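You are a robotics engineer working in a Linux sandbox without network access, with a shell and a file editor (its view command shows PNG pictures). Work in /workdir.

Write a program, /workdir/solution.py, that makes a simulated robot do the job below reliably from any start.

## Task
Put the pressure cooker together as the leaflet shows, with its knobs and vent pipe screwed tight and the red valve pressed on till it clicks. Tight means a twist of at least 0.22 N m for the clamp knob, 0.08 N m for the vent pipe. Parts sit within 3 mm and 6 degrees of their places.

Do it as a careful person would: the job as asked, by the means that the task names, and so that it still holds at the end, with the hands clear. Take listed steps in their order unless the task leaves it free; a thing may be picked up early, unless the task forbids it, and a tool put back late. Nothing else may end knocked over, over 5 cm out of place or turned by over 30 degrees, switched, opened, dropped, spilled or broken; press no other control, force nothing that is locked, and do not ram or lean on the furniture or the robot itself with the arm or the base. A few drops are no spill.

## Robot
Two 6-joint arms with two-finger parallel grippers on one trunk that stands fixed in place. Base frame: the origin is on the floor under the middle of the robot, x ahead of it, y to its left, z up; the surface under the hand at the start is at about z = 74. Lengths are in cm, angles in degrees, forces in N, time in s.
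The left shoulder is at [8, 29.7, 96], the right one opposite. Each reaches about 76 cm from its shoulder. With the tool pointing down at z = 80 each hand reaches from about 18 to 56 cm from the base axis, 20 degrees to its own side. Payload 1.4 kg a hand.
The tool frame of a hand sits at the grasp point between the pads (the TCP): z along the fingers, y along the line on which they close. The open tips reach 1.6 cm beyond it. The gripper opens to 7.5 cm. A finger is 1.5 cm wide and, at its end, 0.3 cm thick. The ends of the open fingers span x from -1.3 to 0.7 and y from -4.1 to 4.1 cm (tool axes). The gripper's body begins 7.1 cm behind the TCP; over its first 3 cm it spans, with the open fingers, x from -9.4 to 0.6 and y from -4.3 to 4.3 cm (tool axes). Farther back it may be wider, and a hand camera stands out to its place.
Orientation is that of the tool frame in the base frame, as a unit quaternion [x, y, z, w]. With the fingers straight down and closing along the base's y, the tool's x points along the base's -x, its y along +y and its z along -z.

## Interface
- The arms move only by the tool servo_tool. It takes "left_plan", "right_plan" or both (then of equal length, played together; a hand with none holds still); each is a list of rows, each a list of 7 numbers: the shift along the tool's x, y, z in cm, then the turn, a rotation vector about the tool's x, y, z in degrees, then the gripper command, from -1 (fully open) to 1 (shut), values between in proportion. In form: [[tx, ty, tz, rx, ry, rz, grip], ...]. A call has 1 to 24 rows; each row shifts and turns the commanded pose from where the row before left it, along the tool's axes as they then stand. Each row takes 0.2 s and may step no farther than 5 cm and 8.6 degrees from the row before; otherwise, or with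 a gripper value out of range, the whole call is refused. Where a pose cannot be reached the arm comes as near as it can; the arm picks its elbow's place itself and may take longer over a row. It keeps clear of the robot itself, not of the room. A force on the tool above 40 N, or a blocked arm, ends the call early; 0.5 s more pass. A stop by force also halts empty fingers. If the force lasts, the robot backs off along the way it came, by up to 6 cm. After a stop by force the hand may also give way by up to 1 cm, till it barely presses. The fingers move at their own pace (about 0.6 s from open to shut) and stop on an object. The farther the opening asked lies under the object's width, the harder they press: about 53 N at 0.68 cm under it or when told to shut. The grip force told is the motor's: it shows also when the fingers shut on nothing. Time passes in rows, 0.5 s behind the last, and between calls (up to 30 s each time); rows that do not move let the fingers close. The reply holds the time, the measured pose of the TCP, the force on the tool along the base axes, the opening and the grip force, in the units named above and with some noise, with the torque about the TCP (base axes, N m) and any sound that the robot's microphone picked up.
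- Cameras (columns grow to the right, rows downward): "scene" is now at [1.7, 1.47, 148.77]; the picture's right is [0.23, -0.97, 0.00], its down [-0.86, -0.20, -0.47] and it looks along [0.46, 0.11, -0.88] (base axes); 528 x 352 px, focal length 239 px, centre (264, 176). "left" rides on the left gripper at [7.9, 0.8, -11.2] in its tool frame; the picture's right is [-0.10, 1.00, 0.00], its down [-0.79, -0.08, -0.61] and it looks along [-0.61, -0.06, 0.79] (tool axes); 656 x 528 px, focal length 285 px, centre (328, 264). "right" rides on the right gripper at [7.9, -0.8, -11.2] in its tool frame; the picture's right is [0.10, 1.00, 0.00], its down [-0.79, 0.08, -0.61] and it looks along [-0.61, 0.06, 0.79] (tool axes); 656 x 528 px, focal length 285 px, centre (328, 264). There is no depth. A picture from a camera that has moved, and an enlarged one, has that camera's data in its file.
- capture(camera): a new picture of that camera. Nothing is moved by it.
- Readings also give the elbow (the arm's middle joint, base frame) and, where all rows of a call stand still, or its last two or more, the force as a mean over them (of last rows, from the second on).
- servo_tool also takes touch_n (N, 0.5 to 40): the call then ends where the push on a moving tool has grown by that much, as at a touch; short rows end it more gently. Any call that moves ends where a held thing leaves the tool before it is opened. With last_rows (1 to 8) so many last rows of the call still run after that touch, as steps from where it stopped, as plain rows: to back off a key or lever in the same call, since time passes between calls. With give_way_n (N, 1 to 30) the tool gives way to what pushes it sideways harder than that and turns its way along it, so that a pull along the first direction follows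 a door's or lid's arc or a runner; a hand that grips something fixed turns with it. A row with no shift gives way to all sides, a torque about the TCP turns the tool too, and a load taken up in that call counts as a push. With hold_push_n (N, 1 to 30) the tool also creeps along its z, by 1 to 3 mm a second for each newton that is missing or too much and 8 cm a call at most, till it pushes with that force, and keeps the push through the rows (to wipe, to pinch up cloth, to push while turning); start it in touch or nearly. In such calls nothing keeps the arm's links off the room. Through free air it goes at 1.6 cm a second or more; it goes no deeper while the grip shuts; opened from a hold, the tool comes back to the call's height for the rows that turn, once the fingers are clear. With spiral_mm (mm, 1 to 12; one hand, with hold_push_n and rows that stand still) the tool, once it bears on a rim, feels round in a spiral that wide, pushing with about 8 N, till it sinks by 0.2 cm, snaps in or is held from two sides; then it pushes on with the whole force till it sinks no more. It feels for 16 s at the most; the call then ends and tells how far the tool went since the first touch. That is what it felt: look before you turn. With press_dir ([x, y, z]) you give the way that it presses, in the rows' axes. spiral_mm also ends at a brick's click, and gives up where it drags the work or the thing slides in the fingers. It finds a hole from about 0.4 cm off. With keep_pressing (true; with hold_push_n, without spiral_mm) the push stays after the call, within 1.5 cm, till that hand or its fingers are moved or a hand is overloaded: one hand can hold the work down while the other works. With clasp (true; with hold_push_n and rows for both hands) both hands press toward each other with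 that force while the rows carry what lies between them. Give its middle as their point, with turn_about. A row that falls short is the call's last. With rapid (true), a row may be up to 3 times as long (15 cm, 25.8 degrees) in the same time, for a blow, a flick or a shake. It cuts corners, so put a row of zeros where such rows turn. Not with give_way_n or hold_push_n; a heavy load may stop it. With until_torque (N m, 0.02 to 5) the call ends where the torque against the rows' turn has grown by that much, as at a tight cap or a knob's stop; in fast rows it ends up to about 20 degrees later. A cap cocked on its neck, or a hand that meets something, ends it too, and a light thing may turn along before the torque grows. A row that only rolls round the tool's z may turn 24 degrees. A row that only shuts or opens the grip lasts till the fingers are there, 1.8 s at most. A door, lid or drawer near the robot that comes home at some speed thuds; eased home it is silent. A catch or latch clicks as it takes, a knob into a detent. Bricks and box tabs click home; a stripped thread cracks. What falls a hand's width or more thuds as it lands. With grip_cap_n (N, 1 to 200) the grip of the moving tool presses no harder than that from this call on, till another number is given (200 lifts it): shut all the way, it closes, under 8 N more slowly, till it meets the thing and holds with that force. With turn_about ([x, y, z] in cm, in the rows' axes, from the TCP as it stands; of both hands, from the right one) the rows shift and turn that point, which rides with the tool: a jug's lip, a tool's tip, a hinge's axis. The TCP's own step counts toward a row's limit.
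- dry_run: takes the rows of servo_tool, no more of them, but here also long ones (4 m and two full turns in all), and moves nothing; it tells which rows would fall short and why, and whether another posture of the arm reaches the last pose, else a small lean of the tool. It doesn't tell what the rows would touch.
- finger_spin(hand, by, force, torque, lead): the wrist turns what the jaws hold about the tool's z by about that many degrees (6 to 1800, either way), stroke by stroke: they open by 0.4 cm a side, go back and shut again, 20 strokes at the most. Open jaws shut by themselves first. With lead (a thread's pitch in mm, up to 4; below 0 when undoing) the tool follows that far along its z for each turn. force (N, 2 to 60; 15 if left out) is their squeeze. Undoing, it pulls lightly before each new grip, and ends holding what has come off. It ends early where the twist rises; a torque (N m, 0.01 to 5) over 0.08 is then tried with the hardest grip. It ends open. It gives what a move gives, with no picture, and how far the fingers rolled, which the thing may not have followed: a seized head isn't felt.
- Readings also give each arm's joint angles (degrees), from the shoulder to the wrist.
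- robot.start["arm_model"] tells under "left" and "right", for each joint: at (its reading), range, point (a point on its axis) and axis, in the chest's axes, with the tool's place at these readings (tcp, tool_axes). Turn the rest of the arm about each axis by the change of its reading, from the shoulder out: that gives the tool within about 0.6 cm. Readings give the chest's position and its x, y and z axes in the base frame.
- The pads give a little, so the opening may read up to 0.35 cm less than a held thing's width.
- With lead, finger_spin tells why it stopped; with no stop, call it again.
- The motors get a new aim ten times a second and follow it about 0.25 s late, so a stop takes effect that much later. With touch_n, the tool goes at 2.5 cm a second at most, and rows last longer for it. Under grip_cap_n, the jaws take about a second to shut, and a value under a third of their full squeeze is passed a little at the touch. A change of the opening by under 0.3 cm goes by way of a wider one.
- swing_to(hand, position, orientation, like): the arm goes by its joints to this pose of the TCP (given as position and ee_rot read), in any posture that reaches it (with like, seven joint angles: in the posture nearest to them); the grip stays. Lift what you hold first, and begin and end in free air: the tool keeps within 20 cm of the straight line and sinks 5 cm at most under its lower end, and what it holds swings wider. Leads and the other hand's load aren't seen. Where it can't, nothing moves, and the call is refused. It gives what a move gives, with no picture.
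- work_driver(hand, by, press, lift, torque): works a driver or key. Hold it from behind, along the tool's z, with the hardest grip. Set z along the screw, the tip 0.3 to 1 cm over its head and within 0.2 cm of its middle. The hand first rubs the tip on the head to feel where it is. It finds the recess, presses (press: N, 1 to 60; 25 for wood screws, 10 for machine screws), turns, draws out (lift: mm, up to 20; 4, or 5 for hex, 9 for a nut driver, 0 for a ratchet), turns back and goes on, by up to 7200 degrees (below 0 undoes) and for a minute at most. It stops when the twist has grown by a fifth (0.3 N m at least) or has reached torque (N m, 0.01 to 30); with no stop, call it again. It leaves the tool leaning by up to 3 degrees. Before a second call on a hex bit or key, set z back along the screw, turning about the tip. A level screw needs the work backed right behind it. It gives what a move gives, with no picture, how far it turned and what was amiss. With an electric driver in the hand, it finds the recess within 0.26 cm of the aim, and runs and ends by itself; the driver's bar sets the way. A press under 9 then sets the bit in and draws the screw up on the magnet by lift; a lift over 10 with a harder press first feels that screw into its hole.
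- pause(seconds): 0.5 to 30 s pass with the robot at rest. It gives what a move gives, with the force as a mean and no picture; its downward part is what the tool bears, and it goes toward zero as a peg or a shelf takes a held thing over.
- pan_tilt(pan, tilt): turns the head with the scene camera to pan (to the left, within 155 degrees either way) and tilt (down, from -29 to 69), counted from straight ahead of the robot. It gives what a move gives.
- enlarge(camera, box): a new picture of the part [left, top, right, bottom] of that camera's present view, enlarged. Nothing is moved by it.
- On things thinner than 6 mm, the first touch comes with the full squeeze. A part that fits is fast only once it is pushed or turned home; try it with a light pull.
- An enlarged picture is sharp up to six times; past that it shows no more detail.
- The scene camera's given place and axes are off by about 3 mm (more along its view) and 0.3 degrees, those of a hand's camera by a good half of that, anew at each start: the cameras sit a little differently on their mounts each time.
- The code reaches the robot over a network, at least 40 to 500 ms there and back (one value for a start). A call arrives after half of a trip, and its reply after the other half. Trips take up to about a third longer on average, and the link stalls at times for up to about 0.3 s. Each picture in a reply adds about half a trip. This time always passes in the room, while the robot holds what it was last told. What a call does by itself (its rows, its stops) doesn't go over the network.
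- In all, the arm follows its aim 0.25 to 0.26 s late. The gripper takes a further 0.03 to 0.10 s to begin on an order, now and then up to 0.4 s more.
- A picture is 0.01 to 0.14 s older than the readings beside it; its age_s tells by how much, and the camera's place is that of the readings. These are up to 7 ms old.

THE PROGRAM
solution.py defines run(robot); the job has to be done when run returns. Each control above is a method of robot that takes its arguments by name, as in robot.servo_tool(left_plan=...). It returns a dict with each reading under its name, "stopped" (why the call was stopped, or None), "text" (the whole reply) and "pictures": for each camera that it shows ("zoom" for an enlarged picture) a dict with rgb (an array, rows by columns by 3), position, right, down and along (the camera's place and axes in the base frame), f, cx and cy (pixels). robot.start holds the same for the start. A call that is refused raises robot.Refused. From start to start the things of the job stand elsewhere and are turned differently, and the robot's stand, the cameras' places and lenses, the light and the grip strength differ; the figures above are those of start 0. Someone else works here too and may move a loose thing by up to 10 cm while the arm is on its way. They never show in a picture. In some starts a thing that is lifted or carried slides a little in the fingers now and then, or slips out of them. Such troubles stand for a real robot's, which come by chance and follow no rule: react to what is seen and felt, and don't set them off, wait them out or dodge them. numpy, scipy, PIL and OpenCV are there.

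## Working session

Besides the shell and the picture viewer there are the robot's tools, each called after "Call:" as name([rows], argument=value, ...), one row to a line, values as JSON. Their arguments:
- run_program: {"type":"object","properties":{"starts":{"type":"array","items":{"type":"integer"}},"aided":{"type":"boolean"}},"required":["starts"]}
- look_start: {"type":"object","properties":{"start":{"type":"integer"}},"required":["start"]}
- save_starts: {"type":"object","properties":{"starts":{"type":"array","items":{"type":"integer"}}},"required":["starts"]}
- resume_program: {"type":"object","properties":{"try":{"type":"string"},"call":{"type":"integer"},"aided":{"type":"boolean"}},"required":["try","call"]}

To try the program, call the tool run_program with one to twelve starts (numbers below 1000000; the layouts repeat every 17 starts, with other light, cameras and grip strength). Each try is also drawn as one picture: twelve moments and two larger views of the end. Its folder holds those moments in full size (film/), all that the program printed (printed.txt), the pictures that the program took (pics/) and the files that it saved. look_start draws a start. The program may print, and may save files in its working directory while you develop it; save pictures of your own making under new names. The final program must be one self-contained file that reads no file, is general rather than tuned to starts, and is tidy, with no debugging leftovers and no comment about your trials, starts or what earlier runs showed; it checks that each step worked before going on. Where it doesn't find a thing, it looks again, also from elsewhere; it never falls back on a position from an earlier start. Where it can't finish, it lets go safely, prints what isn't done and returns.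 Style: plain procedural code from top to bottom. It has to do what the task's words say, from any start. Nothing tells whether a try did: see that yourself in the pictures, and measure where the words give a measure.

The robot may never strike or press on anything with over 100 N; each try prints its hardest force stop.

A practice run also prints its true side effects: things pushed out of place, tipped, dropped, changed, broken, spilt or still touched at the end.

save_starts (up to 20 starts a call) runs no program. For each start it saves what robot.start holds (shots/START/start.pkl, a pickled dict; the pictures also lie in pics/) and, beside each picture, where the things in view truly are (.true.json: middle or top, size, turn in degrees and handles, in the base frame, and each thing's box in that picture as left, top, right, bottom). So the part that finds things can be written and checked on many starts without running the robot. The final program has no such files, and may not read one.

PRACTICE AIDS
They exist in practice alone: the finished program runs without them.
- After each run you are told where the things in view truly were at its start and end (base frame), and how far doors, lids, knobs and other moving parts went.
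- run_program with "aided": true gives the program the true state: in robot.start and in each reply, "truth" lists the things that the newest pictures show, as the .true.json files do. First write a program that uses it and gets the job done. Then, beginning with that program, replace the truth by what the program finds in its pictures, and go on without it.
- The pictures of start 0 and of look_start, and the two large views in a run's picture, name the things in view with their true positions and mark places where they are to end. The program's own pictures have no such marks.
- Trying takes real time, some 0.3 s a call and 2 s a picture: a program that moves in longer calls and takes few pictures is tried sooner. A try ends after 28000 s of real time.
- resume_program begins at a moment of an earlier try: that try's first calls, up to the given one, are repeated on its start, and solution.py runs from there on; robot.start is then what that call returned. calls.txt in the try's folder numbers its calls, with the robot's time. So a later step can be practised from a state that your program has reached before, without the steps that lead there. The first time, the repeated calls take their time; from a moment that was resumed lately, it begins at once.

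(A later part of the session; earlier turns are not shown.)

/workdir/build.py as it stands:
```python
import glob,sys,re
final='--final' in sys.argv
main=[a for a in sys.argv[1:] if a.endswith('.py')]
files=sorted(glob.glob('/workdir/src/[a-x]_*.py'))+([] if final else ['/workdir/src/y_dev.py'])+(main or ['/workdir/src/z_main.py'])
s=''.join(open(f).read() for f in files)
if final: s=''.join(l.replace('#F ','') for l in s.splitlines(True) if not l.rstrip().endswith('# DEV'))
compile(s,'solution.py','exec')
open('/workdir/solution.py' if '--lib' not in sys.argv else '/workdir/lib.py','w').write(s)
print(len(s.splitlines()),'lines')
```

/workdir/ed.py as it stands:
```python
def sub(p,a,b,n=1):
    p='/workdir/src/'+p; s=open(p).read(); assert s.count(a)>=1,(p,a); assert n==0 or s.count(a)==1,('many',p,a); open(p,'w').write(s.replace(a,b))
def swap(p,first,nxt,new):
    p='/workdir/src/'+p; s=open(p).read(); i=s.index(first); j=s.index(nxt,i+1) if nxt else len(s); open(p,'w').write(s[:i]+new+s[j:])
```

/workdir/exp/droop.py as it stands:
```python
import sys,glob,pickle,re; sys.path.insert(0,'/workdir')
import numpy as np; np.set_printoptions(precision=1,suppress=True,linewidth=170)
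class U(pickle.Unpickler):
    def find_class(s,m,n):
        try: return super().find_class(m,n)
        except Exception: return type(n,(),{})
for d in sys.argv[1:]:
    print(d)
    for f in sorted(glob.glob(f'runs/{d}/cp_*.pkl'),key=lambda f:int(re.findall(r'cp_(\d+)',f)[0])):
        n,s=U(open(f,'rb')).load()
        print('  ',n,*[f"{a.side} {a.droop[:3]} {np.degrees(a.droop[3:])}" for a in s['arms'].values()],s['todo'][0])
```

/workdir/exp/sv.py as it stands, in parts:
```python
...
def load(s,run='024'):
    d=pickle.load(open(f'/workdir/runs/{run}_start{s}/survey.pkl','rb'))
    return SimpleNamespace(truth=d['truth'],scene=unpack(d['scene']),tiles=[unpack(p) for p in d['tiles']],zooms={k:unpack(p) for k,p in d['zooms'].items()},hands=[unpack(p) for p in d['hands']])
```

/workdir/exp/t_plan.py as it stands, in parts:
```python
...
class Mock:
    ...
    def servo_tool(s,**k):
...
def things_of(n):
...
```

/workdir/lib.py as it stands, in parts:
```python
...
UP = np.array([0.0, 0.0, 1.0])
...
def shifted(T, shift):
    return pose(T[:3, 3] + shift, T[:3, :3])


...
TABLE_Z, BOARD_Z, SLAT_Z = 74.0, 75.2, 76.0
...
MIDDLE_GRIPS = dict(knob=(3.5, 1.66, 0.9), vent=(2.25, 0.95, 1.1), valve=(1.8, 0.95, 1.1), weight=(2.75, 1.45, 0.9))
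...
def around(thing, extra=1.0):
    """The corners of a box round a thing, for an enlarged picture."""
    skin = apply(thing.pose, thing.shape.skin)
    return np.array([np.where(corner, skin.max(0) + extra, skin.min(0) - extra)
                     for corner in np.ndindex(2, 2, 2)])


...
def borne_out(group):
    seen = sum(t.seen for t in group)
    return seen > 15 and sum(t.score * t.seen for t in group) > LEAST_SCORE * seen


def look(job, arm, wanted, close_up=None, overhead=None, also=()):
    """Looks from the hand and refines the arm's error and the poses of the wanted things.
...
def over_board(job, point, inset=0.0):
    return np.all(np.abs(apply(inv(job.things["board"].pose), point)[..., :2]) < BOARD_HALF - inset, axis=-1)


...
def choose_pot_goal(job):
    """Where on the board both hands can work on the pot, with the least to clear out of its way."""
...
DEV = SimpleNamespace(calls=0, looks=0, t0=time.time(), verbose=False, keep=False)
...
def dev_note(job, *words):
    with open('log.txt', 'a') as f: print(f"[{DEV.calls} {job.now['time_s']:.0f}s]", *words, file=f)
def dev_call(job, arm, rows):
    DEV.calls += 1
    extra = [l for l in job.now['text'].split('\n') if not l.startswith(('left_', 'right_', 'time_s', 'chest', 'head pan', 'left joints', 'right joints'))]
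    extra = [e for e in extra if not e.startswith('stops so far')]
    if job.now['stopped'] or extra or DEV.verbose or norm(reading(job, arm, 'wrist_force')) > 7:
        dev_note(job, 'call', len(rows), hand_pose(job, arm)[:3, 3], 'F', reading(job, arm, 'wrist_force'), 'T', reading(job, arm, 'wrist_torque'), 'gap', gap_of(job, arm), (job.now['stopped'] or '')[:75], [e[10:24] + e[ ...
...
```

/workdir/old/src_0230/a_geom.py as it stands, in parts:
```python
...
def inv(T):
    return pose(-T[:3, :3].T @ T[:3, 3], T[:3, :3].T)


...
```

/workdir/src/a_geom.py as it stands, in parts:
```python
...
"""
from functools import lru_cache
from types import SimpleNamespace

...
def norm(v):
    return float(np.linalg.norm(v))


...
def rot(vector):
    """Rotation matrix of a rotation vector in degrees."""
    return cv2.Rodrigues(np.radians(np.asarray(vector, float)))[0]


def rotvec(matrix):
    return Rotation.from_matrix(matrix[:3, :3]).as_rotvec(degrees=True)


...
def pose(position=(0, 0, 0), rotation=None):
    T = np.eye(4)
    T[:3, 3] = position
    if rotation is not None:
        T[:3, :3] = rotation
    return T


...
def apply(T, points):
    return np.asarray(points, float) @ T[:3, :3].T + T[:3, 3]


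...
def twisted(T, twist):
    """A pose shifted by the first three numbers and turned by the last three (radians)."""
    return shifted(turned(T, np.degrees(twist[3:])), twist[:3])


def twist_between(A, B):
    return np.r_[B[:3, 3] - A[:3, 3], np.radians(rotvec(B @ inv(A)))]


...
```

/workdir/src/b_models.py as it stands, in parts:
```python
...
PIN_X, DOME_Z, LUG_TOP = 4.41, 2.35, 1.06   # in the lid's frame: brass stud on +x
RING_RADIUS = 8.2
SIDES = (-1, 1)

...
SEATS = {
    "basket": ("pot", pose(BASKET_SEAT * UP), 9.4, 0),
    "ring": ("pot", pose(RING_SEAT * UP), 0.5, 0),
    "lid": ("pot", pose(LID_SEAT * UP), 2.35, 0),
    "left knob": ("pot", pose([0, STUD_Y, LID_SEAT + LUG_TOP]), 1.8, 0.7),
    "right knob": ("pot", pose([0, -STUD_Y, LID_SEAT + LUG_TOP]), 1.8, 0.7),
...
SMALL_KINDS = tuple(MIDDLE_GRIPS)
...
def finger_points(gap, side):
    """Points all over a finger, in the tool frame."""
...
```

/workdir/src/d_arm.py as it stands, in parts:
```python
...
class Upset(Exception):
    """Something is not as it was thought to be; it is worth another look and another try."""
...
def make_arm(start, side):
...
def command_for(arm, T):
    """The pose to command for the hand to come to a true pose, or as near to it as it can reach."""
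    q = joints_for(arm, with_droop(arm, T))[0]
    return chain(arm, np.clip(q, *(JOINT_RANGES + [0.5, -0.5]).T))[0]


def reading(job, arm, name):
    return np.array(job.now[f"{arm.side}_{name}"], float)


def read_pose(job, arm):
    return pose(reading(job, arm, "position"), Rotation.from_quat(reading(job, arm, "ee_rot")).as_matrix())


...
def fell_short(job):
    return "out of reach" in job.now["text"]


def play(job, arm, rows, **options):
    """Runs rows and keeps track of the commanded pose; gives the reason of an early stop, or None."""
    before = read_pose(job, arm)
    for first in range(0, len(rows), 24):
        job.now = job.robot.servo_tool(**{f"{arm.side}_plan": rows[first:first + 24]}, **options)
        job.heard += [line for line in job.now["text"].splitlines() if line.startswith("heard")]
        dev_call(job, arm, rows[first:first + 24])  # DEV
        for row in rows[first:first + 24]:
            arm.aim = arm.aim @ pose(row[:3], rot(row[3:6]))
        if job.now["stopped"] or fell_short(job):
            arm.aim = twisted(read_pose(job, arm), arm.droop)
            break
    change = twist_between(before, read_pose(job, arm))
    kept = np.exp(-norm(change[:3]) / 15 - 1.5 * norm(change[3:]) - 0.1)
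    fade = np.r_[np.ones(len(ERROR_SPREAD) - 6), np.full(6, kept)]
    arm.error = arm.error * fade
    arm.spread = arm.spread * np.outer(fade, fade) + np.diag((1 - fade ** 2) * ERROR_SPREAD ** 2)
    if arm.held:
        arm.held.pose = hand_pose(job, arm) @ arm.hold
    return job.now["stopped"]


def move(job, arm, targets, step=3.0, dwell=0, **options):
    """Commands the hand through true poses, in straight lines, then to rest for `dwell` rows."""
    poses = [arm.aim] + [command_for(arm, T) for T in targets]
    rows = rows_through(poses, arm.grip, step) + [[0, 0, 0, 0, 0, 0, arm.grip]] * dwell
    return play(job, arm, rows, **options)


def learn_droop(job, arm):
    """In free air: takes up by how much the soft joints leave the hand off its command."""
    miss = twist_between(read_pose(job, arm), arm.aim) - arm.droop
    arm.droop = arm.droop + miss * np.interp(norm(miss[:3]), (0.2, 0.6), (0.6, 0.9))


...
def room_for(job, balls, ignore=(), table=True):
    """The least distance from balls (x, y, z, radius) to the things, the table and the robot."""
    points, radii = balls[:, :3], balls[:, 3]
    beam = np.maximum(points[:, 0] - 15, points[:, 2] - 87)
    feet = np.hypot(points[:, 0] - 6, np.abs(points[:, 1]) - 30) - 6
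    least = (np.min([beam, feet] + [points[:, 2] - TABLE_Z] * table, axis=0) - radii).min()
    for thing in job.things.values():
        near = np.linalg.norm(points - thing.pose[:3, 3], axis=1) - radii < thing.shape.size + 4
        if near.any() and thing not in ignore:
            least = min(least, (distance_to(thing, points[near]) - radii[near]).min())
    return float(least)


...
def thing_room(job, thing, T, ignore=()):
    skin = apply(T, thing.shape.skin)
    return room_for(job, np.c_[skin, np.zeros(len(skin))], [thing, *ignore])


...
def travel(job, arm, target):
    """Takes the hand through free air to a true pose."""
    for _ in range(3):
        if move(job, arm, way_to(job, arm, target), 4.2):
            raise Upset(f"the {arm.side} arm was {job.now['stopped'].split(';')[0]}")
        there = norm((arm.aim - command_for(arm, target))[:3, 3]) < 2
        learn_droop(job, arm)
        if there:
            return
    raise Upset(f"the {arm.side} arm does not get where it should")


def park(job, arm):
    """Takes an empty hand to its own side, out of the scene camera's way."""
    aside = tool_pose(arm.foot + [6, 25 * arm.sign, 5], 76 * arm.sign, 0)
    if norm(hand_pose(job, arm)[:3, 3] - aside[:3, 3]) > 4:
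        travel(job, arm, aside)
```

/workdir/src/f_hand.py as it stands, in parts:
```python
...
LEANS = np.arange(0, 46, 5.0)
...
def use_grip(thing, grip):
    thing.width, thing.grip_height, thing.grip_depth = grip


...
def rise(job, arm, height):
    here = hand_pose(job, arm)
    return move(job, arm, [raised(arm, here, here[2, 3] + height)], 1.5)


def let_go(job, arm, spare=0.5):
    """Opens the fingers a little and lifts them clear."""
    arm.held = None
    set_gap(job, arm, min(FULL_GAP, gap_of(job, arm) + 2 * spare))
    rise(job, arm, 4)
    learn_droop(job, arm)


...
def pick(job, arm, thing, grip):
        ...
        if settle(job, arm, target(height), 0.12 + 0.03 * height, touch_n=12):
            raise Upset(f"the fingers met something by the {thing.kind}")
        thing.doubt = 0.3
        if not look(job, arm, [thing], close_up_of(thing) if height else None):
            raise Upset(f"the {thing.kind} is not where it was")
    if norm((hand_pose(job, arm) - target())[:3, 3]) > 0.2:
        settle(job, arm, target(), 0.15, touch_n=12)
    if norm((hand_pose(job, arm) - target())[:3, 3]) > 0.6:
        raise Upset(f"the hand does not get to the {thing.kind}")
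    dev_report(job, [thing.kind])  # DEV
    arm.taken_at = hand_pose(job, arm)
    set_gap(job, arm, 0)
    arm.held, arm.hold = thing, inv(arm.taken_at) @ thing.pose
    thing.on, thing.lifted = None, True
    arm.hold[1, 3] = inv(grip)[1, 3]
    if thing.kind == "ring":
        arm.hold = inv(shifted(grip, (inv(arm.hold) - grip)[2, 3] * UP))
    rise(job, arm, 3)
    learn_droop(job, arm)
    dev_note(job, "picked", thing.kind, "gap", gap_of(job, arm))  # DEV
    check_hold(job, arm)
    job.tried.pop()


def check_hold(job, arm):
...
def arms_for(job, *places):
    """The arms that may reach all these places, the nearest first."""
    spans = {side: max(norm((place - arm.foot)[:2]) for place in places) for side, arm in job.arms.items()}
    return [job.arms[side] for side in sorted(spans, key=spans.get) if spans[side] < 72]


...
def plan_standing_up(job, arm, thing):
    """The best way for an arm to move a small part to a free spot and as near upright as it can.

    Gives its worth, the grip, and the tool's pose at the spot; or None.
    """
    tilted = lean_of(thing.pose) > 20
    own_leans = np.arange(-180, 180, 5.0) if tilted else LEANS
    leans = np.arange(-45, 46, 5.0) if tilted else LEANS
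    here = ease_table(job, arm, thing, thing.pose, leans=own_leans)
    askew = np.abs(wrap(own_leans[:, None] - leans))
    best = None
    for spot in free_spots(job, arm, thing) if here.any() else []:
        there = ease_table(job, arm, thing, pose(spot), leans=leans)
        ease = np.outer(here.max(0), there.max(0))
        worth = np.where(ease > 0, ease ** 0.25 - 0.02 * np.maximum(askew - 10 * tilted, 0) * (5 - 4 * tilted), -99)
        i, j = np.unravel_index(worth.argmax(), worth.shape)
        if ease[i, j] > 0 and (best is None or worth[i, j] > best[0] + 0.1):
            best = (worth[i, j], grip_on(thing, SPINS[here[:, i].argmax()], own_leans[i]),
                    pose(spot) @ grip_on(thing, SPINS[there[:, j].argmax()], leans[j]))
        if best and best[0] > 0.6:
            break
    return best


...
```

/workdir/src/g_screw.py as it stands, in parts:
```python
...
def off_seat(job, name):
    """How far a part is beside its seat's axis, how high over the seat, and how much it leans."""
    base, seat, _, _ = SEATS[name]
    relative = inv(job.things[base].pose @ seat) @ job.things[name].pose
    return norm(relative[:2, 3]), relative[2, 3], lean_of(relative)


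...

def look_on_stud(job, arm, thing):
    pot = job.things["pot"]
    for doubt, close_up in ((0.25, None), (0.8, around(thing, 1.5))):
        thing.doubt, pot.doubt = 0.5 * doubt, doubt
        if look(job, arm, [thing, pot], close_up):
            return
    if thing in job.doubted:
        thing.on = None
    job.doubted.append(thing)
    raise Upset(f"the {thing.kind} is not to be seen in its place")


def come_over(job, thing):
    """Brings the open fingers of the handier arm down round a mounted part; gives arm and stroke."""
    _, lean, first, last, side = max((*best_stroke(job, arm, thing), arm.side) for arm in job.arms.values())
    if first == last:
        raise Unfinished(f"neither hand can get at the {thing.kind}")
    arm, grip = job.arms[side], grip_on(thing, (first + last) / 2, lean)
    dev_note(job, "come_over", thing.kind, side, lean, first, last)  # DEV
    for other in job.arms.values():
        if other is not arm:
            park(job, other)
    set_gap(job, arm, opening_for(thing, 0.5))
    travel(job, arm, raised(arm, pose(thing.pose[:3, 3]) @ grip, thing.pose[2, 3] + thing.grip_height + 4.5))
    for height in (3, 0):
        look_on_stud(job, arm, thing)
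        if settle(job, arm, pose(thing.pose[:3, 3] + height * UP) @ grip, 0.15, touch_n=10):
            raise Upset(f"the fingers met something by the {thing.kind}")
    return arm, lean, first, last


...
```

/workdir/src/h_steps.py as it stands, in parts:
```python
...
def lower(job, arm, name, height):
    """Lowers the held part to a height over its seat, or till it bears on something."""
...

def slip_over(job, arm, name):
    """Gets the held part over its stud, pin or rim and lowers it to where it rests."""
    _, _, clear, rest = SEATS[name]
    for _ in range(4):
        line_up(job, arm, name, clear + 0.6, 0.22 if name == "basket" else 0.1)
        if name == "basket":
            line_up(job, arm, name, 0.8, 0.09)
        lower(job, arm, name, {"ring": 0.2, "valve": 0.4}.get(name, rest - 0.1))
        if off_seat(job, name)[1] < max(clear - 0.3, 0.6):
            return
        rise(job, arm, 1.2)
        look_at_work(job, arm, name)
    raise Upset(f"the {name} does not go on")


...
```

```bash
cd /workdir; for d in runs/032*; do echo "$(basename $d) $(grep -A14 'plan ring' $d/log.txt | grep -m1 'plan ring' | cut -d' ' -f5-15) | $(grep -A2 'picked ring' $d/log.txt | grep hold | cut -d' ' -f3- | tr '\n' ' ') | $(grep 'lowered ring\|mounted ring' $d/log.txt | cut -d' ' -f3- | sed 's/\] \[.*//; s/ring//' | tr '\n' ' ' | cut -c1-170)"; done; awk '$2+0>=246 && $2+0<=289' runs/032_start347/log.txt | cut -c1-200
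```

```text
032_start340 right 0.99 0.29 lean 15.0 yaw 0 to -14 best there | hold [-0.36 -8.28  1.45] lean 14.3  | lowered  [0.08 0.61 0.22 lowered  [0.1  0.62 0.27 lowered  [0.15 0.56 0.23 mounted  True [ 0.1  -0.08  0.55] True 
032_start344 right 0.99 0.29 lean 15.0 yaw 0 to -16 best there | hold [-0.37 -8.23  1.71] lean 15.0  | lowered  [0.07 0.33 0.31 mounted  True [ 0.11 -0.11  0.52] True 
032_start346 right 0.93 0.25 lean 25.0 yaw 7 to -7 best there | hold [ 0.63 -8.24  1.49] lean 24.9  | lowered  [0.06 0.6  0.58 lowered  [0.13 0.36 0.05 mounted  True [ 0.18 -0.07  0.45] True 
032_start347 right 0.83 0.25 lean 40.0 yaw -15 to 33 best there | hold [-2.88 -7.88  1.36] lean 40.2 hold [-4.7  -6.78  1.74] lean 35.2  | lowered  [0.5  0.79 1.36 lowered  [0.38 0.66 1.08 lowered  [0.57 0.76 1.69 lowered  [0.43 0.79 1.03 lowered  [0.14 0.36 0.32 mounted  True [ 0.09 -0.1   0.51] True 
032_start349 right 0.95 0.29 lean 15.0 yaw -22 to -16 best there | hold [-3.45 -7.47  1.86] lean 14.5  | lowered  [0.05 0.3  0.14 mounted  True [ 0.08 -0.13  0.46] True 
032_start350 right 0.92 0.29 lean 15.0 yaw -38 to -15 best there | hold [-5.29 -6.34  1.8 ] lean 14.6  | lowered  [0.05 0.38 0.24 mounted  True [ 0.15 -0.01  1.02] True 
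032_start351 right 0.95 0.26 lean 20.0 yaw 7 to -14 best there | hold [ 0.7  -8.22  1.7 ] lean 19.8  | lowered  [0.07 0.34 0.25 mounted  True [ 0.03 -0.13  0.57] True 
032_start352 right 0.93 0.26 lean 20.0 yaw -15 to -15 best there | hold [-2.57 -7.99  1.73] lean 18.4  | lowered  [0.12 0.31 0.32 mounted  True [ 0.1  -0.08  0.31] True 
032_start353 right 0.87 0.29 lean 15.0 yaw -60 to -23 best there | hold [-7.32 -3.78  1.71] lean 14.8  | lowered  [0.01 0.3  0.28 mounted  True [ 0.06 -0.09  0.52] True 
032_start354 right 0.83 0.25 lean 40.0 yaw -7 to 37 best there | hold [-1.73 -8.16  1.35] lean 39.7  | lowered  [0.15 0.36 0.18 mounted  True [ 0.16 -0.1   0.7 ] True 
032_start355 right 0.99 0.28 lean 15.0 yaw 0 to -28 best there | hold [-0.35 -8.25  1.8 ] lean 14.8  | lowered  [0.04 0.14 0.04 mounted  True [0.07 0.1  0.85] True 
032_start356 right 0.85 0.25 lean 35.0 yaw -15 to 37 best there | hold [-2.82 -7.87  1.33] lean 35.3  | lowered  [0.43 0.82 1.05 lowered  [0.1  0.47 0.48 mounted  True [0.28 0.13 1.39] False mounted  True [ 0.1  -0.11  0.36] True 
[152 250s] travel [ 65.22 -47.33  82.33] via 0 lack 0.0
[154 255s] look OK 2 hand [0.07 0.05 0.07] [ 0.16 -0.12 -0.04] board:0.77/69 ring:0.80/306(0.13) pot
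[158 260s] look OK 2 hand [-0.02 -0.18  0.18] [-0.02 -0.1  -0.07] board:0.76/70 ring:0.76/332 pot
[160 262s] look OK 2 hand [-0.09 -0.04  0.03] [-0.06 -0.03 -0.03] board:0.43/69 ring:0.76/291(0.33) pot
[161 264s]   TRUTH ring [67.6, -39.5, 76.4] yaw -90.0 tilt 0 | mine [ 68.21 -39.37  76.33] -90.0 0.7
[163 266s] picked ring gap 0.78
[164 266s] look OK 3 hand [-0.02  0.09 -0.13] [ 0.13  0.14 -0.06] board:0.84/87 ring:0.78/288(0.49) pot
[164 266s] hold [-2.88 -7.88  1.36] lean 40.2
[164 266s] travel [55.81 -4.72 88.17] via 104 lack 0.05
[167 273s] look OK 2 hand [-0.   -0.06  0.11] [ 0.08 -0.18 -0.13] board:0.87/146 pot:0.76/707 basket:0.83/176 ring:0.79/609(0.54) lid:0.63/218 pot (51.9, 2.7, -4.7)
[167 273s] line_up ring 1.1 miss [-0.29 -0.47  1.53] [-0.48 -0.21  0.  ]
[171 278s] look OK 2 hand [ 0.08 -0.07 -0.  ] [-0.12 -0.1  -0.07] board:0.86/145 pot:0.77/649 basket:0.77/176 ring:0.80/593(0.11) lid:0.64/216 pot (51.9, 2.7, -4.7)
[171 278s] line_up ring 1.1 miss [ 0.14 -0.11  0.01] [-0.11 -0.22  0.  ]
[175 282s] look OK 2 hand [ 0.03 -0.07 -0.03] [ 0.02  0.18 -0.07] board:0.87/143 pot:0.76/650 basket:0.77/175 ring:0.79/590 lid:0.64/216 pot (51.9, 2.7, -4.7)
[175 282s] line_up ring 1.1 miss [ 0.07 -0.04 -0.04] [ 0.08 -0.09 -0.  ]
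[176 287s] call 3 [56.4  -4.27 86.69] F [-1.2 -0.4 -0.5] T [-0.01 -0.04 -0.04] gap 0.78 stopped in row 3 (right hand): the force on the tool changed by as much as  
[177 288s] call 2 [56.62 -4.15 86.67] F [ 0.5  0.2 -0.5] T [-0.02 -0.1   0.01] gap 0.78 stopped in row 2 (right hand): the force on the tool changed by as much as  
[177 288s] lowered ring [0.5  0.79 1.36] [ 0.5  0.2 -0.5]
[180 289s] look OK 2 hand [ 0.02 -0.   -0.07] [-0.01 -0.05 -0.08] board:0.86/144 pot:0.76/665 basket:0.75/165 ring:0.80/595 lid:0.64/214 pot (51.9, 2.7, -4.7)
[180 289s] line_up ring 1.1 miss [ 0.08 -0.02  0.32] [ 0.29 -0.38 -0.  ]
```

```bash
cd /workdir && grep -B12 -m1 "does not get to the weight" runs/032_start346/log.txt | cut -c1-190; echo; grep "plan weight\|set_aside weight" runs/032_start346/log.txt | cut -c1-150; echo; grep -B8 "met something by the valve" runs/032_start353/log.txt | cut -c1-200; python3 exp/droop.py 032_start346 032_start353 | grep -v "put in\|laid\|lid put\|knob put" | cut -c1-130
```

```text
[814 1267s] SURVEY board:45.6,6.8,75.2 pot:48.7,10.2,75.3y-8 weight:27.2,15.2,74.0
[814 1267s] === CHECKPOINT 814
[814 1267s] plan weight left 0.11 0.0 lean 0.0 yaw -22 to -179 best there 0.78
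[814 1267s] plan weight right 0.7 0.0 lean 0.0 yaw 173 to -179 best there 0.67
[814 1267s] set_aside weight right 0.89 from tilt 1 to [32.64 -4.21 75.2 ] tilt 0 yaw -128 tool [ -0.92   0.25 172.5 ] [ 0.  0. 45.]
[815 1282s] travel [27.31 15.23 81.32] via 88 lack 0.0
[819 1291s] look OK 3 hand [ 0.12  0.01 -0.05] [-0.07 -0.09 -0.02] board:0.85/112 weight:0.74/449(0.17) pot (48.68, 10.18, -8.0)
[820 1293s] call 2 [26.81 15.29 80.3 ] F [-1.3 -2.2  0. ] T [ 0.01 -0.03 -0.01] gap 4.13  [" out of reach,ow 1 (row 1: the arm would meet the robot's body; short by 0.6 cm and 0.0 degrees)"]
[822 1293s] look OK 2 hand [-0.08  0.01  0.02] [0.07 0.03 0.1 ] board:0.85/110 weight:0.75/447 pot
[823 1295s] call 3 [26.74 15.3  80.33] F [-0.6 -2.1  0.5] T [ 0.01 -0.02  0.  ] gap 4.13  [" out of reach,ow 1 (row 1: the arm would meet the robot's body; short by 1.4 cm and 0.0 degrees)"]
[824 1295s] look OK 2 hand [-0.   -0.   -0.01] [ 0.   -0.01  0.01] board:0.85/88 weight:0.83/88 pot
[825 1297s] call 3 [26.74 15.3  80.33] F [-0.4 -2.4  0.5] T [ 0.01  0.02 -0.01] gap 4.13  [" out of reach,ow 1 (row 1: the arm would meet the robot's body; short by 1.4 cm and 0.0 degrees)"]
[825 1297s] Trying again: the hand does not get to the weight

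[814 1267s] plan weight left 0.11 0.0 lean 0.0 yaw -22 to -179 best there 0.78
[814 1267s] plan weight right 0.7 0.0 lean 0.0 yaw 173 to -179 best there 0.67
[814 1267s] set_aside weight right 0.89 from tilt 1 to [32.64 -4.21 75.2 ] tilt 0 yaw -128 tool [ -0.92   0.25 172.5 ] [ 0.  0. 45.]
[832 1308s] plan weight left 0.24 0.0 lean 0.0 yaw -22 to -179 best there 0.78
[832 1308s] plan weight right 0.42 0.0 lean 0.0 yaw 165 to -179 best there 0.68
[832 1308s] set_aside weight right 0.78 from tilt 0 to [32.64 -4.21 75.2 ] tilt 0 yaw -128 tool [  0.12   0.27 172.54] [ 0.  0. 45.]
[850 1352s] plan weight left 0.14 0.0 lean 0.0 yaw -22 to -179 best there 0.78
[850 1352s] plan weight right 0.25 0.0 lean 0.0 yaw 173 to -179 best there 0.68
[850 1352s] set_aside weight right 0.69 from tilt 1 to [32.64 -4.21 75.2 ] tilt 0 yaw -128 tool [ -0.59   0.49 172.54] [ 0.  0. 45.]
[868 1397s] plan weight left 0.19 0.0 lean 0.0 yaw -22 to -179 best there 0.78
[868 1397s] plan weight right 0.15 0.0 lean 0.0 yaw 165 to -179 best there 0.68
[868 1397s] set_aside weight right 0.61 from tilt 0 to [32.64 -4.21 75.2 ] tilt 0 yaw -128 tool [ -0.22   0.04 172.56] [ 0.  0. 45.]
[898 1448s] plan weight left 0.91 0.78 lean 30.0 yaw -53 to -22 best there 0.78

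[699 1394s] === CHECKPOINT 699
[699 1394s] plan valve left 0.0 0.11 lean 5.0 yaw 180 to -83 best there 0.12
[699 1394s] plan valve right 0.0 0.0 lean 5.0 yaw 180 to 165 best there 0.02
[699 1394s] set_aside valve left 0.77 from tilt 1 to [43.78 37.   75.2 ] tilt 0 yaw 22 tool [ -5.16 -36.01 -14.36] [  2.29 -34.95   7.27]
[700 1407s] travel [37.67 15.12 80.94] via 0 lack 0.0
[703 1411s] look OK 2 hand [-0.04  0.   -0.06] [ 0.1   0.33 -0.12] board:0.81/193 pot:0.85/47 valve:0.75/253(0.23) weight:0.79/81 pot (49.67, 7.56, -14.8)
[707 1417s] look OK 2 hand [0.06 0.01 0.03] [ 0.01 -0.11 -0.03] board:0.77/199 valve:0.70/259 weight:0.83/64 pot
[708 1421s] call 2 [37.79 15.02 76.2 ] F [-6.1  3.3  3.9] T [-0.55 -0.78 -0.15] gap 3.19 stopped in row 2 (left hand): the force on the tool changed by as much as w 
[708 1421s] Trying again: the fingers met something by the valve
032_start346
   306 left [ 0.1 -0.2 -0. ] [ 0.   0.2 -0.1] right [-0.2 -0.1  0. ] [-0.  -0.1  0.2] left knob run down
   376 left [-0.1 -0.3 -0. ] [ 0.1 -0.1  0.8] right [-0.2 -0.1  0. ] [-0.  -0.1  0.2] right knob tightened
   516 left [-0.1 -0.3 -0. ] [ 0.1 -0.1  0.8] right [-0.8  0.2 -0.3] [ 0.4  0.6 -0.4] left knob tightened
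   565 left [-0.2 -0.5  0. ] [ 0.  -0.5  0.7] right [-0.8  0.2 -0.3] [ 0.4  0.6 -0.4] right knob tried again
   587 left [-0.2 -0.5  0. ] [ 0.  -0.5  0.7] right [-0.8  0.1 -0.2] [ 0.4  0.6 -0.7] vent pipe put on
   616 left [-0.4 -0.6  0.3] [0.6 0.1 1.6] right [-0.8  0.1 -0.2] [ 0.4  0.6 -0.7] vent pipe put on
   653 left [-0.6 -0.4  0.3] [ 0.7 -0.1  1.4] right [-0.8  0.1 -0.2] [ 0.4  0.6 -0.7] vent pipe tightened
   747 left [-0.2 -0.4  0. ] [ 0.7 -0.2  0.9] right [-0.8  0.1 -0.2] [ 0.4  0.6 -0.7] valve pressed on
   814 left [-0.2 -0.3  0.3] [ 0.8 -0.3  1. ] right [-0.8  0.1 -0.2] [ 0.4  0.6 -0.7] weight put on
   832 left [-0.2 -0.3  0.3] [ 0.8 -0.3  1. ] right [-1.   0.4 -0.3] [ 0.1  0.8 -1.2] weight put on
   850 left [-0.2 -0.3  0.3] [ 0.8 -0.3  1. ] right [-1.3  0.2 -0.3] [ 0.4  0.8 -1.3] weight put on
   868 left [-0.2 -0.3  0.3] [ 0.8 -0.3  1. ] right [-1.2  0.1 -0.5] [ 0.5  0.7 -1.1] weight put on
   898 left [-0.2 -0.3  0.3] [ 0.8 -0.3  1. ] right [-1.1 -0.1 -0.2] [ 0.1  0.6 -1.2] weight put on
032_start353
   283 left [-0.4 -0.2 -0.2] [-0.1 -0.2  0. ] right [-0.1  0.   0.1] [ 0.  -0.2  0.1] left knob run down
   353 left [ 0.1  0.5 -0.2] [ 0.3 -0.5  0.2] right [-0.1  0.   0.1] [ 0.  -0.2  0.1] right knob tightened
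   471 left [ 0.1  0.5 -0.2] [ 0.3 -0.5  0.2] right [-0.4  0.4  0.3] [-0.1  0.1 -0.4] left knob tightened
   521 left [ 0.7  1.  -0.4] [ 0.4 -0.7 -0.7] right [-0.4  0.4  0.3] [-0.1  0.1 -0.4] right knob tried again
   545 left [ 0.7  1.  -0.4] [ 0.4 -0.7 -0.7] right [-0.2  0.4  0.4] [-0.1  0.2 -0.7] vent pipe put on
   607 left [ 0.   1.1 -0.6] [-0.1 -0.8  0. ] right [-0.2  0.4  0.4] [-0.1  0.2 -0.7] vent pipe tightened
   699 left [ 0.6  1.2 -0.8] [ 0. -1. -1.] right [-0.2  0.4  0.4] [-0.1  0.2 -0.7] valve pressed on
   714 left [ 0.4  1.3 -0.9] [-0.4 -1.1 -0.9] right [-0.2  0.4  0.4] [-0.1  0.2 -0.7] valve pressed on
   742 left [ 0.4  1.3 -0.9] [-0.4 -1.1 -0.9] right [-0.1  0.7  0.3] [-0.4  0.1 -1.1] valve pressed on
   787 left [ 0.4  1.3 -0.9] [-0.4 -1.1 -0.9] right [-0.3  0.6  0.2] [ 0.1  0.1 -1.3] weight put on
```

```bash
cd /workdir && grep -h -B1 "picked" runs/032*/log.txt runs/030*/printed.txt | grep "call" | grep -o "F \[[^]]*\].*gap [0-9.]*" | awk '{print}' | head -20; cat > /tmp/e3.py <<'EOF'
from ed import *
d='d_arm.py'
sub('a_geom.py','from functools import lru_cache\n','import re\nfrom functools import lru_cache\n')
swap(d,'def play(job','    change = twist_between(before','''def track_command(job, arm, rows):
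    """Keeps track of the commanded pose; a touch leaves its orientation as the rows had it."""
    stop = job.now["stopped"] or ""
    touch = re.search(r"row (\\d+).*on the row's line", stop)
    for row in rows[:int(touch[1])] if touch else rows:
        arm.aim = arm.aim @ pose(row[:3], rot(row[3:6]))
    if stop or fell_short(job):
        measured = twisted(read_pose(job, arm), arm.droop)
        arm.aim = pose(measured[:3, 3], (arm.aim if touch else measured)[:3, :3])


def play(job, arm, rows, **options):
    """Runs rows; gives the reason of an early stop, or None."""
    before = read_pose(job, arm)
    for first in range(0, len(rows), 24):
        job.now = job.robot.servo_tool(**{f"{arm.side}_plan": rows[first:first + 24]}, **options)
        job.heard += [line for line in job.now["text"].splitlines() if line.startswith("heard")]
        dev_call(job, arm, rows[first:first + 24])  # DEV
        track_command(job, arm, rows[first:first + 24])
        if job.now["stopped"] or fell_short(job):
            break
''')
sub(d,'''        there = norm((arm.aim - command_for(arm, target))[:3, 3]) < 2
''','''        there = norm((twisted(read_pose(job, arm), arm.droop) - command_for(arm, target))[:3, 3]) < 2
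''')
sub(d,'''    """Takes an empty hand to its own side, out of the scene camera's way."""''','''    """Takes an empty hand to its own side, out of the scene camera's way.

    There it rests on its command, so what is thought of the command is set right by the reading.
    """''')
sub(d,'''        travel(job, arm, aside)
''','''        travel(job, arm, aside)
        dev_note(job, "resync", arm.side, (arm.aim - read_pose(job, arm))[:3, 3], rotvec(arm.aim @ inv(read_pose(job, arm))))  # DEV
        arm.aim, arm.droop = read_pose(job, arm), np.zeros(6)
''')
sub(d,'np.maximum(points[:, 0] - 15, points[:, 2] - 87)','np.maximum(points[:, 0] - 15.7, points[:, 2] - 87)')
f='f_hand.py'
sub(f,'''> 0.6:
        raise Upset(f"the hand does not get''','''> 0.6:
        job.tried += job.tried[-1:] * 4
        raise Upset(f"the hand does not get''')
sub(f,'''    rise(job, arm, 3)
    learn_droop(job, arm)
''','''    rise(job, arm, 3)
    if thing.kind in SMALL_KINDS and reading(job, arm, "wrist_force")[2] < -10:
        move(job, arm, [arm.taken_at], 0.6)
        let_go(job, arm)
        raise Upset(f"the {thing.kind} is held fast")
    learn_droop(job, arm)
''')
g='g_screw.py'
swap(g,'def look_on_stud','def come_over','''def look_on_stud(job, arm, thing):
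    """Sees a mounted part and the pot; one that is twice missed there, and not screwed on, is off."""
    pot = job.things["pot"]
    for doubt, close_up in ((0.25, None), (0.8, around(thing, 1.5))):
        thing.doubt, pot.doubt = 0.5 * doubt, doubt
        if look(job, arm, [thing, pot], close_up):
            return
    if borne_out([pot]) and thing.wound < 360 * 1.5:
        if thing in job.doubted:
            thing.on = None
        job.doubted.append(thing)
    raise Upset(f"the {thing.kind} is not to be seen in its place")


''')
h='h_steps.py'
sub(h,'''def slip_over(job''','''def lowest_height(job, arm, name):
    """How low the held part is taken; the fingers that hold the ring have to stay over the pot's lip."""
    if name == "ring":
        return max(0.2, LIP_HEIGHT - apply(inv(arm.hold), finger_points(0, 1))[:, 2].min())
    return 0.4 if name == "valve" else SEATS[name][3] - 0.1


def slip_over(job''')
sub(h,'''    _, _, clear, rest = SEATS[name]
    for _ in range(4):''','''    clear = SEATS[name][2]
    for _ in range(4):''')
sub(h,'''        lower(job, arm, name, {"ring": 0.2, "valve": 0.4}.get(name, rest - 0.1))
        if off_seat(job, name)[1] < max(clear - 0.3, 0.6):
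''','''        lowest = lowest_height(job, arm, name)
        lower(job, arm, name, lowest)
        beside, height, _ = off_seat(job, name)
        if (beside < 0.25 and height < lowest + 0.45) if name == "ring" else height < clear - 0.3:
''')
sub('b_models.py','RING_RADIUS = 8.2\n','RING_RADIUS, LIP_HEIGHT = 8.2, 0.33\n')
EOF
PYTHONPATH=. python3 /tmp/e3.py; python3 build.py; grep -h "lowered valve" runs/032*/log.txt | cut -c1-80 | head -14
```

```text
F [-4.2  1.7  9.6] T [ 0.03  0.2  -0.01] gap 0.69
F [ -3.    3.  -14.1] T [-0.8   0.47  0.01] gap 3.43
F [ -1.4   1.1 -14.6] T [-0.67  0.5  -0.01] gap 3.5
F [ -2.5   2.2 -16.3] T [-0.99  0.67 -0.05] gap 3.5
F [-2.1 -1.6 10.3] T [0.08 0.1  0.01] gap 0.67
2189 lines
[707 1095s] lowered valve [0.06 0.63 0.17] [ 0.2 -1.3  5.2]
[691 1123s] lowered valve [0.03 0.57 0.39] [ 0.6 -0.8  6.3]
[773 1224s] lowered valve [0.11 0.71 0.67] [ 1.4 -0.1  6.4]
[788 1239s] lowered valve [0.07 0.76 0.15] [-2.2  1.6 -0.7]
[798 1250s] lowered valve [0.12 0.68 0.1 ] [2.7 0.  5.4]
[781 1230s] lowered valve [0.05 0.66 0.07] [ 0.3 -0.1  3. ]
[639 1059s] lowered valve [0.06 0.63 0.16] [ 0.8 -0.8  5.7]
[722 1224s] lowered valve [0.08 0.69 0.01] [0.6 0.2 3.5]
[837 1222s] lowered valve [0.07 0.67 0.24] [ 1.6 -0.5  4.8]
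[768 1547s] lowered valve [0.09 0.62 0.29] [1.2 2.7 4.5]
[899 1632s] lowered valve [0.06 0.53 0.22] [ 0.5 -1.1  5.4]
[683 1153s] lowered valve [0.09 0.59 0.46] [1.9 0.  5.4]
[753 1130s] lowered valve [0.09 0.58 0.15] [1.1 0.3 5.1]
```

```bash
cd /workdir && python3 - <<'EOF'
from ed import *
sub('h_steps.py','else height < clear - 0.3:','else height < max(clear - 0.3, 0.78):')
EOF
python3 build.py --lib; grep -n -A14 "def slip_over" src/h_steps.py; (timeout 500 python3 exp/t_plan.py 6 4 2 > /tmp/p1.txt 2>&1 & timeout 500 python3 exp/t_plan.py 11 8 10 > /tmp/p2.txt 2>&1; wait); cat /tmp/p1.txt /tmp/p2.txt | cut -c1-110 | grep -v "plan \|come_over\|resync"; python3 build.py
```

```text
2189 lines
181:def slip_over(job, arm, name):
182-    """Gets the held part over its stud, pin or rim and lowers it to where it rests."""
183-    clear = SEATS[name][2]
184-    for _ in range(4):
185-        line_up(job, arm, name, clear + 0.6, 0.22 if name == "basket" else 0.1)
186-        if name == "basket":
187-            line_up(job, arm, name, 0.8, 0.09)
188-        lowest = lowest_height(job, arm, name)
189-        lower(job, arm, name, lowest)
190-        beside, height, _ = off_seat(job, name)
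191-        if (beside < 0.25 and height < lowest + 0.45) if name == "ring" else height < max(clear - 0.3, 0.78):
192-            return
193-        rise(job, arm, 1.2)
194-        look_at_work(job, arm, name)
195-    raise Upset(f"the {name} does not go on")
LAYOUT 6
   set_aside knob left 0.65 from tilt 51 to [32.77 -4.58 75.23] tilt 10 yaw -150 tool [-4.98 -3.55 56.15] [  4
   set_aside valve left 0.98 from tilt 0 to [33.  -4.4 75.2] tilt 0 yaw -60 tool [ 0.65 -9.99  7.48] [ -4.58  
Stopped: neither hand can take up the vent pipe. Not done: vent pipe put on, vent pipe tightened, valve presse
   calls 305 cpu 32 robot s 582
LAYOUT 4
   drawn [51.5  5.1 75.2] -> [46.7  6.1 75.2]
   set_aside vent left 0.97 from tilt 0 to [36.5 27.1 75.2] tilt 0 yaw -7 tool [ 0. -5.  0.] [-0.33 -4.99 -7.5
   set_aside weight left 0.98 from tilt 0 to [36.5 25.1 75.2] tilt 0 yaw 15 tool [ -1.96  -9.87 -22.44] [-0.65
The cooker is assembled.
   calls 399 cpu 38 robot s 758
LAYOUT 2
   set_aside vent left 0.96 from tilt 0 to [44.  29.6 75.2] tilt 0 yaw 68 tool [ -5.89  -8.81 -67.32] [  0. -1
   set_aside valve left 0.98 from tilt 0 to [47.  37.6 75.2] tilt 0 yaw 37 tool [ -2.62  -9.77 -29.92] [ 0.65 
   drawn [55.   1.6 75.2] -> [47.2  6.6 75.2]
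The cooker is assembled.
   calls 413 cpu 34 robot s 773
LAYOUT 11
   set_aside knob left -1.1 from tilt 180 to [32.   -3.1  77.15] tilt 100 yaw -155 tool [-35.67  21.69 113.14]
   set_aside knob right 0.86 from tilt 90 to [32.8  -4.6  75.23] tilt 10 yaw -135 tool [ 16.02  32.49 -50.81] 
   set_aside vent right 0.79 from tilt 0 to [33.  -4.4 75.2] tilt 0 yaw -90 tool [  0.    0.  172.5] [ 0.   0.
Stopped: neither hand can take up the valve. Not done: valve pressed on, weight put on.
   calls 398 cpu 55 robot s 748
LAYOUT 8
   drawn [55.   1.6 75.2] -> [44.2  2.6 75.2]
The cooker is assembled.
   calls 378 cpu 28 robot s 734
LAYOUT 10
   drawn [55.   1.6 75.2] -> [45.2  3.6 75.2]
   set_aside weight left 0.5 from tilt 89 to [40.36 27.23 75.39] tilt 30 yaw 60 tool [  1.27 -18.97   7.6 ] [-
The cooker is assembled.
   calls 390 cpu 33 robot s 755
2189 lines
```

```bash
cd /workdir && python3 - <<'EOF'
from ed import *
sub('f_hand.py','''    own_leans = np.arange(-180, 180, 5.0) if tilted else LEANS
    leans = np.arange(-45, 46, 5.0) if tilted else LEANS
''','''    leans = np.arange(-45 if tilted else -20, 46, 5.0)
    own_leans = np.arange(-180, 180, 5.0) if tilted else leans
''')
EOF
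python3 build.py --lib; python3 build.py; cat > exp/t_map.py <<'EOF'
"""Feasibility map: can a small part at each place be taken (directly D, by set_aside l/r, not at all .)?"""
import sys,os; sys.path.insert(0,'/workdir')
n,name=int(sys.argv[1]),sys.argv[2]; sys.argv=sys.argv[:1]
exec(open('/workdir/exp/t_plan.py').read())
lib.dev_note=lambda *a:None
start=pickle.load(open(f'/workdir/shots/{n}/start.pkl','rb'))
job=SimpleNamespace(now=start,things=things_of(n),heard=[],shifts=[],doubted=[],tried=[])
job.arms={s:lib.make_arm(start,s) for s in('left','right')}
T=job.things
for k in list(T):
    if k not in('board','pot','lid',name): del T[k]
job.pot_goal=choose_pot_goal(job); T['pot'].pose=shifted(T['pot'].pose,job.pot_goal-T['pot'].pose[:3,3]); T['lid'].pose=T['pot'].pose@SEATS['lid'][1]; T['lid'].on=T['pot']
b=T['board'].pose[:3,3]; t=T[name]; print('board',b,'pot',job.pot_goal)
ys=np.arange(60,-50,-7.)
print('      ',' '.join(f'{y:4.0f}' for y in ys))
for dx in (-20.2,-18.9,-15,-10,-4,4,12):
    row=[]
    for y in ys:
        p=np.array([b[0]+dx,y,0]); p[2]=BOARD_Z if over_board(job,p) else TABLE_Z; t.pose=pose(p)
        if thing_room(job,t,shifted(t.pose,0.05*UP))<0.01 or norm((p-job.pot_goal)[:2])<9.5: row.append('   #'); continue
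        use_grip(t,MIDDLE_GRIPS[t.kind]); plans=[(plan_standing_up(job,a,t),a.side) for a in arms_for(job,p)]
        plans=[(pl[0],s) for pl,s in plans if pl]
        row.append(f'{max(plans)[1][0]}{max(plans)[0]:3.1f}' if plans else '   .')
    print(f'{b[0]+dx:5.1f} ',' '.join(row),flush=True)
EOF
(timeout 560 python3 exp/t_map.py 6 valve > /tmp/p1.txt 2>&1 & timeout 560 python3 exp/t_map.py 14 "left knob" > /tmp/p2.txt 2>&1; wait); cat /tmp/p1.txt /tmp/p2.txt
```

```text
2189 lines
2189 lines
board [46.   6.6 75.2] pot [48.   8.6 75.2]
         60   53   46   39   32   25   18   11    4   -3  -10  -17  -24  -31  -38  -45
 25.8  l1.0 l1.0 l1.0 l1.0 l1.0 l1.0 l1.0 r1.0 r1.0 l1.0 l1.0 r1.0 r1.0 r1.0 r1.0 r1.0
 27.1  l1.0 l1.0 l1.0 l1.0 l1.0 l1.0 l1.0 l0.9 l0.9 r1.0 r1.0 r1.0 r1.0 r1.0 r1.0 r1.0
 31.0  l1.0 l1.0 l1.0 l1.0 l1.0 l1.0 l1.0 r1.0 l1.0 l1.0 l1.0 r1.0 r1.0 r1.0    # r1.0
 36.0  l1.0 l1.0 l1.0 l1.0 l1.0 l1.0 l0.9 r0.9 l0.9 l1.0 r1.0 r1.0 r1.0 r1.0    # r1.0
 42.0  l1.0 l1.0 l1.0 l1.0 l1.0 l1.0 l0.5    #    # l0.9 r1.0 r1.0 r1.0 r1.0    # r1.0
 50.0  l0.9 l1.0 l1.0 l1.0 l1.0 l0.9    .    #    #    . r1.0 r1.0 r1.0 r1.0    # r1.0
 58.0  l0.7 l0.7 l0.8 l0.9 l0.9 l0.9 l0.8    .    . r0.7 r0.8 r0.9 r0.9 r0.9    # r0.9
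board [60.1 -0.4 75.2] pot [51.3  4.6 75.2]
         60   53   46   39   32   25   18   11    4   -3  -10  -17  -24  -31  -38  -45
 39.9  l1.0 l1.0 l1.0 l1.0 l1.0 l1.0 l1.0 l0.9 r0.9 r0.9 r1.0 r1.0 r1.0 r1.0 r1.0 r1.0
 41.2  l1.0 l1.0 l1.0 l1.0 l1.0 l1.0 l1.0 l0.9 l0.6 r0.9 r1.0 r1.0 r1.0 r1.0 r1.0 r1.0
 45.1  l1.0 l1.0 l1.0 l1.0 l1.0 l1.0 l0.9    #    # r0.8 r1.0 r1.0 r1.0 r1.0 r1.0    #
 50.1  l1.0 l1.0 l1.0 l1.0 l1.0 l1.0 l0.8    #    #    # r0.9 r1.0 r1.0 r1.0 r1.0    #
 56.1  l0.9 l1.0 l1.0 l1.0 l1.0 l1.0 l0.6    #    #    # r0.9 r1.0 r1.0 r1.0 r1.0    #
 64.1  l0.8 l0.9 l0.8 l0.9 l0.9 l0.9 l0.9 l0.2    . r0.4 r0.9 r0.9 r0.9 r0.9 r0.9    #
 72.1     .    .    . l0.4 l0.7 l0.6    .    .    .    .    .    . r0.6 r0.7 r0.5    #
```

```bash
cd /workdir && python3 build.py && cp solution.py old/solution_033.py
```

```text
2189 lines
```

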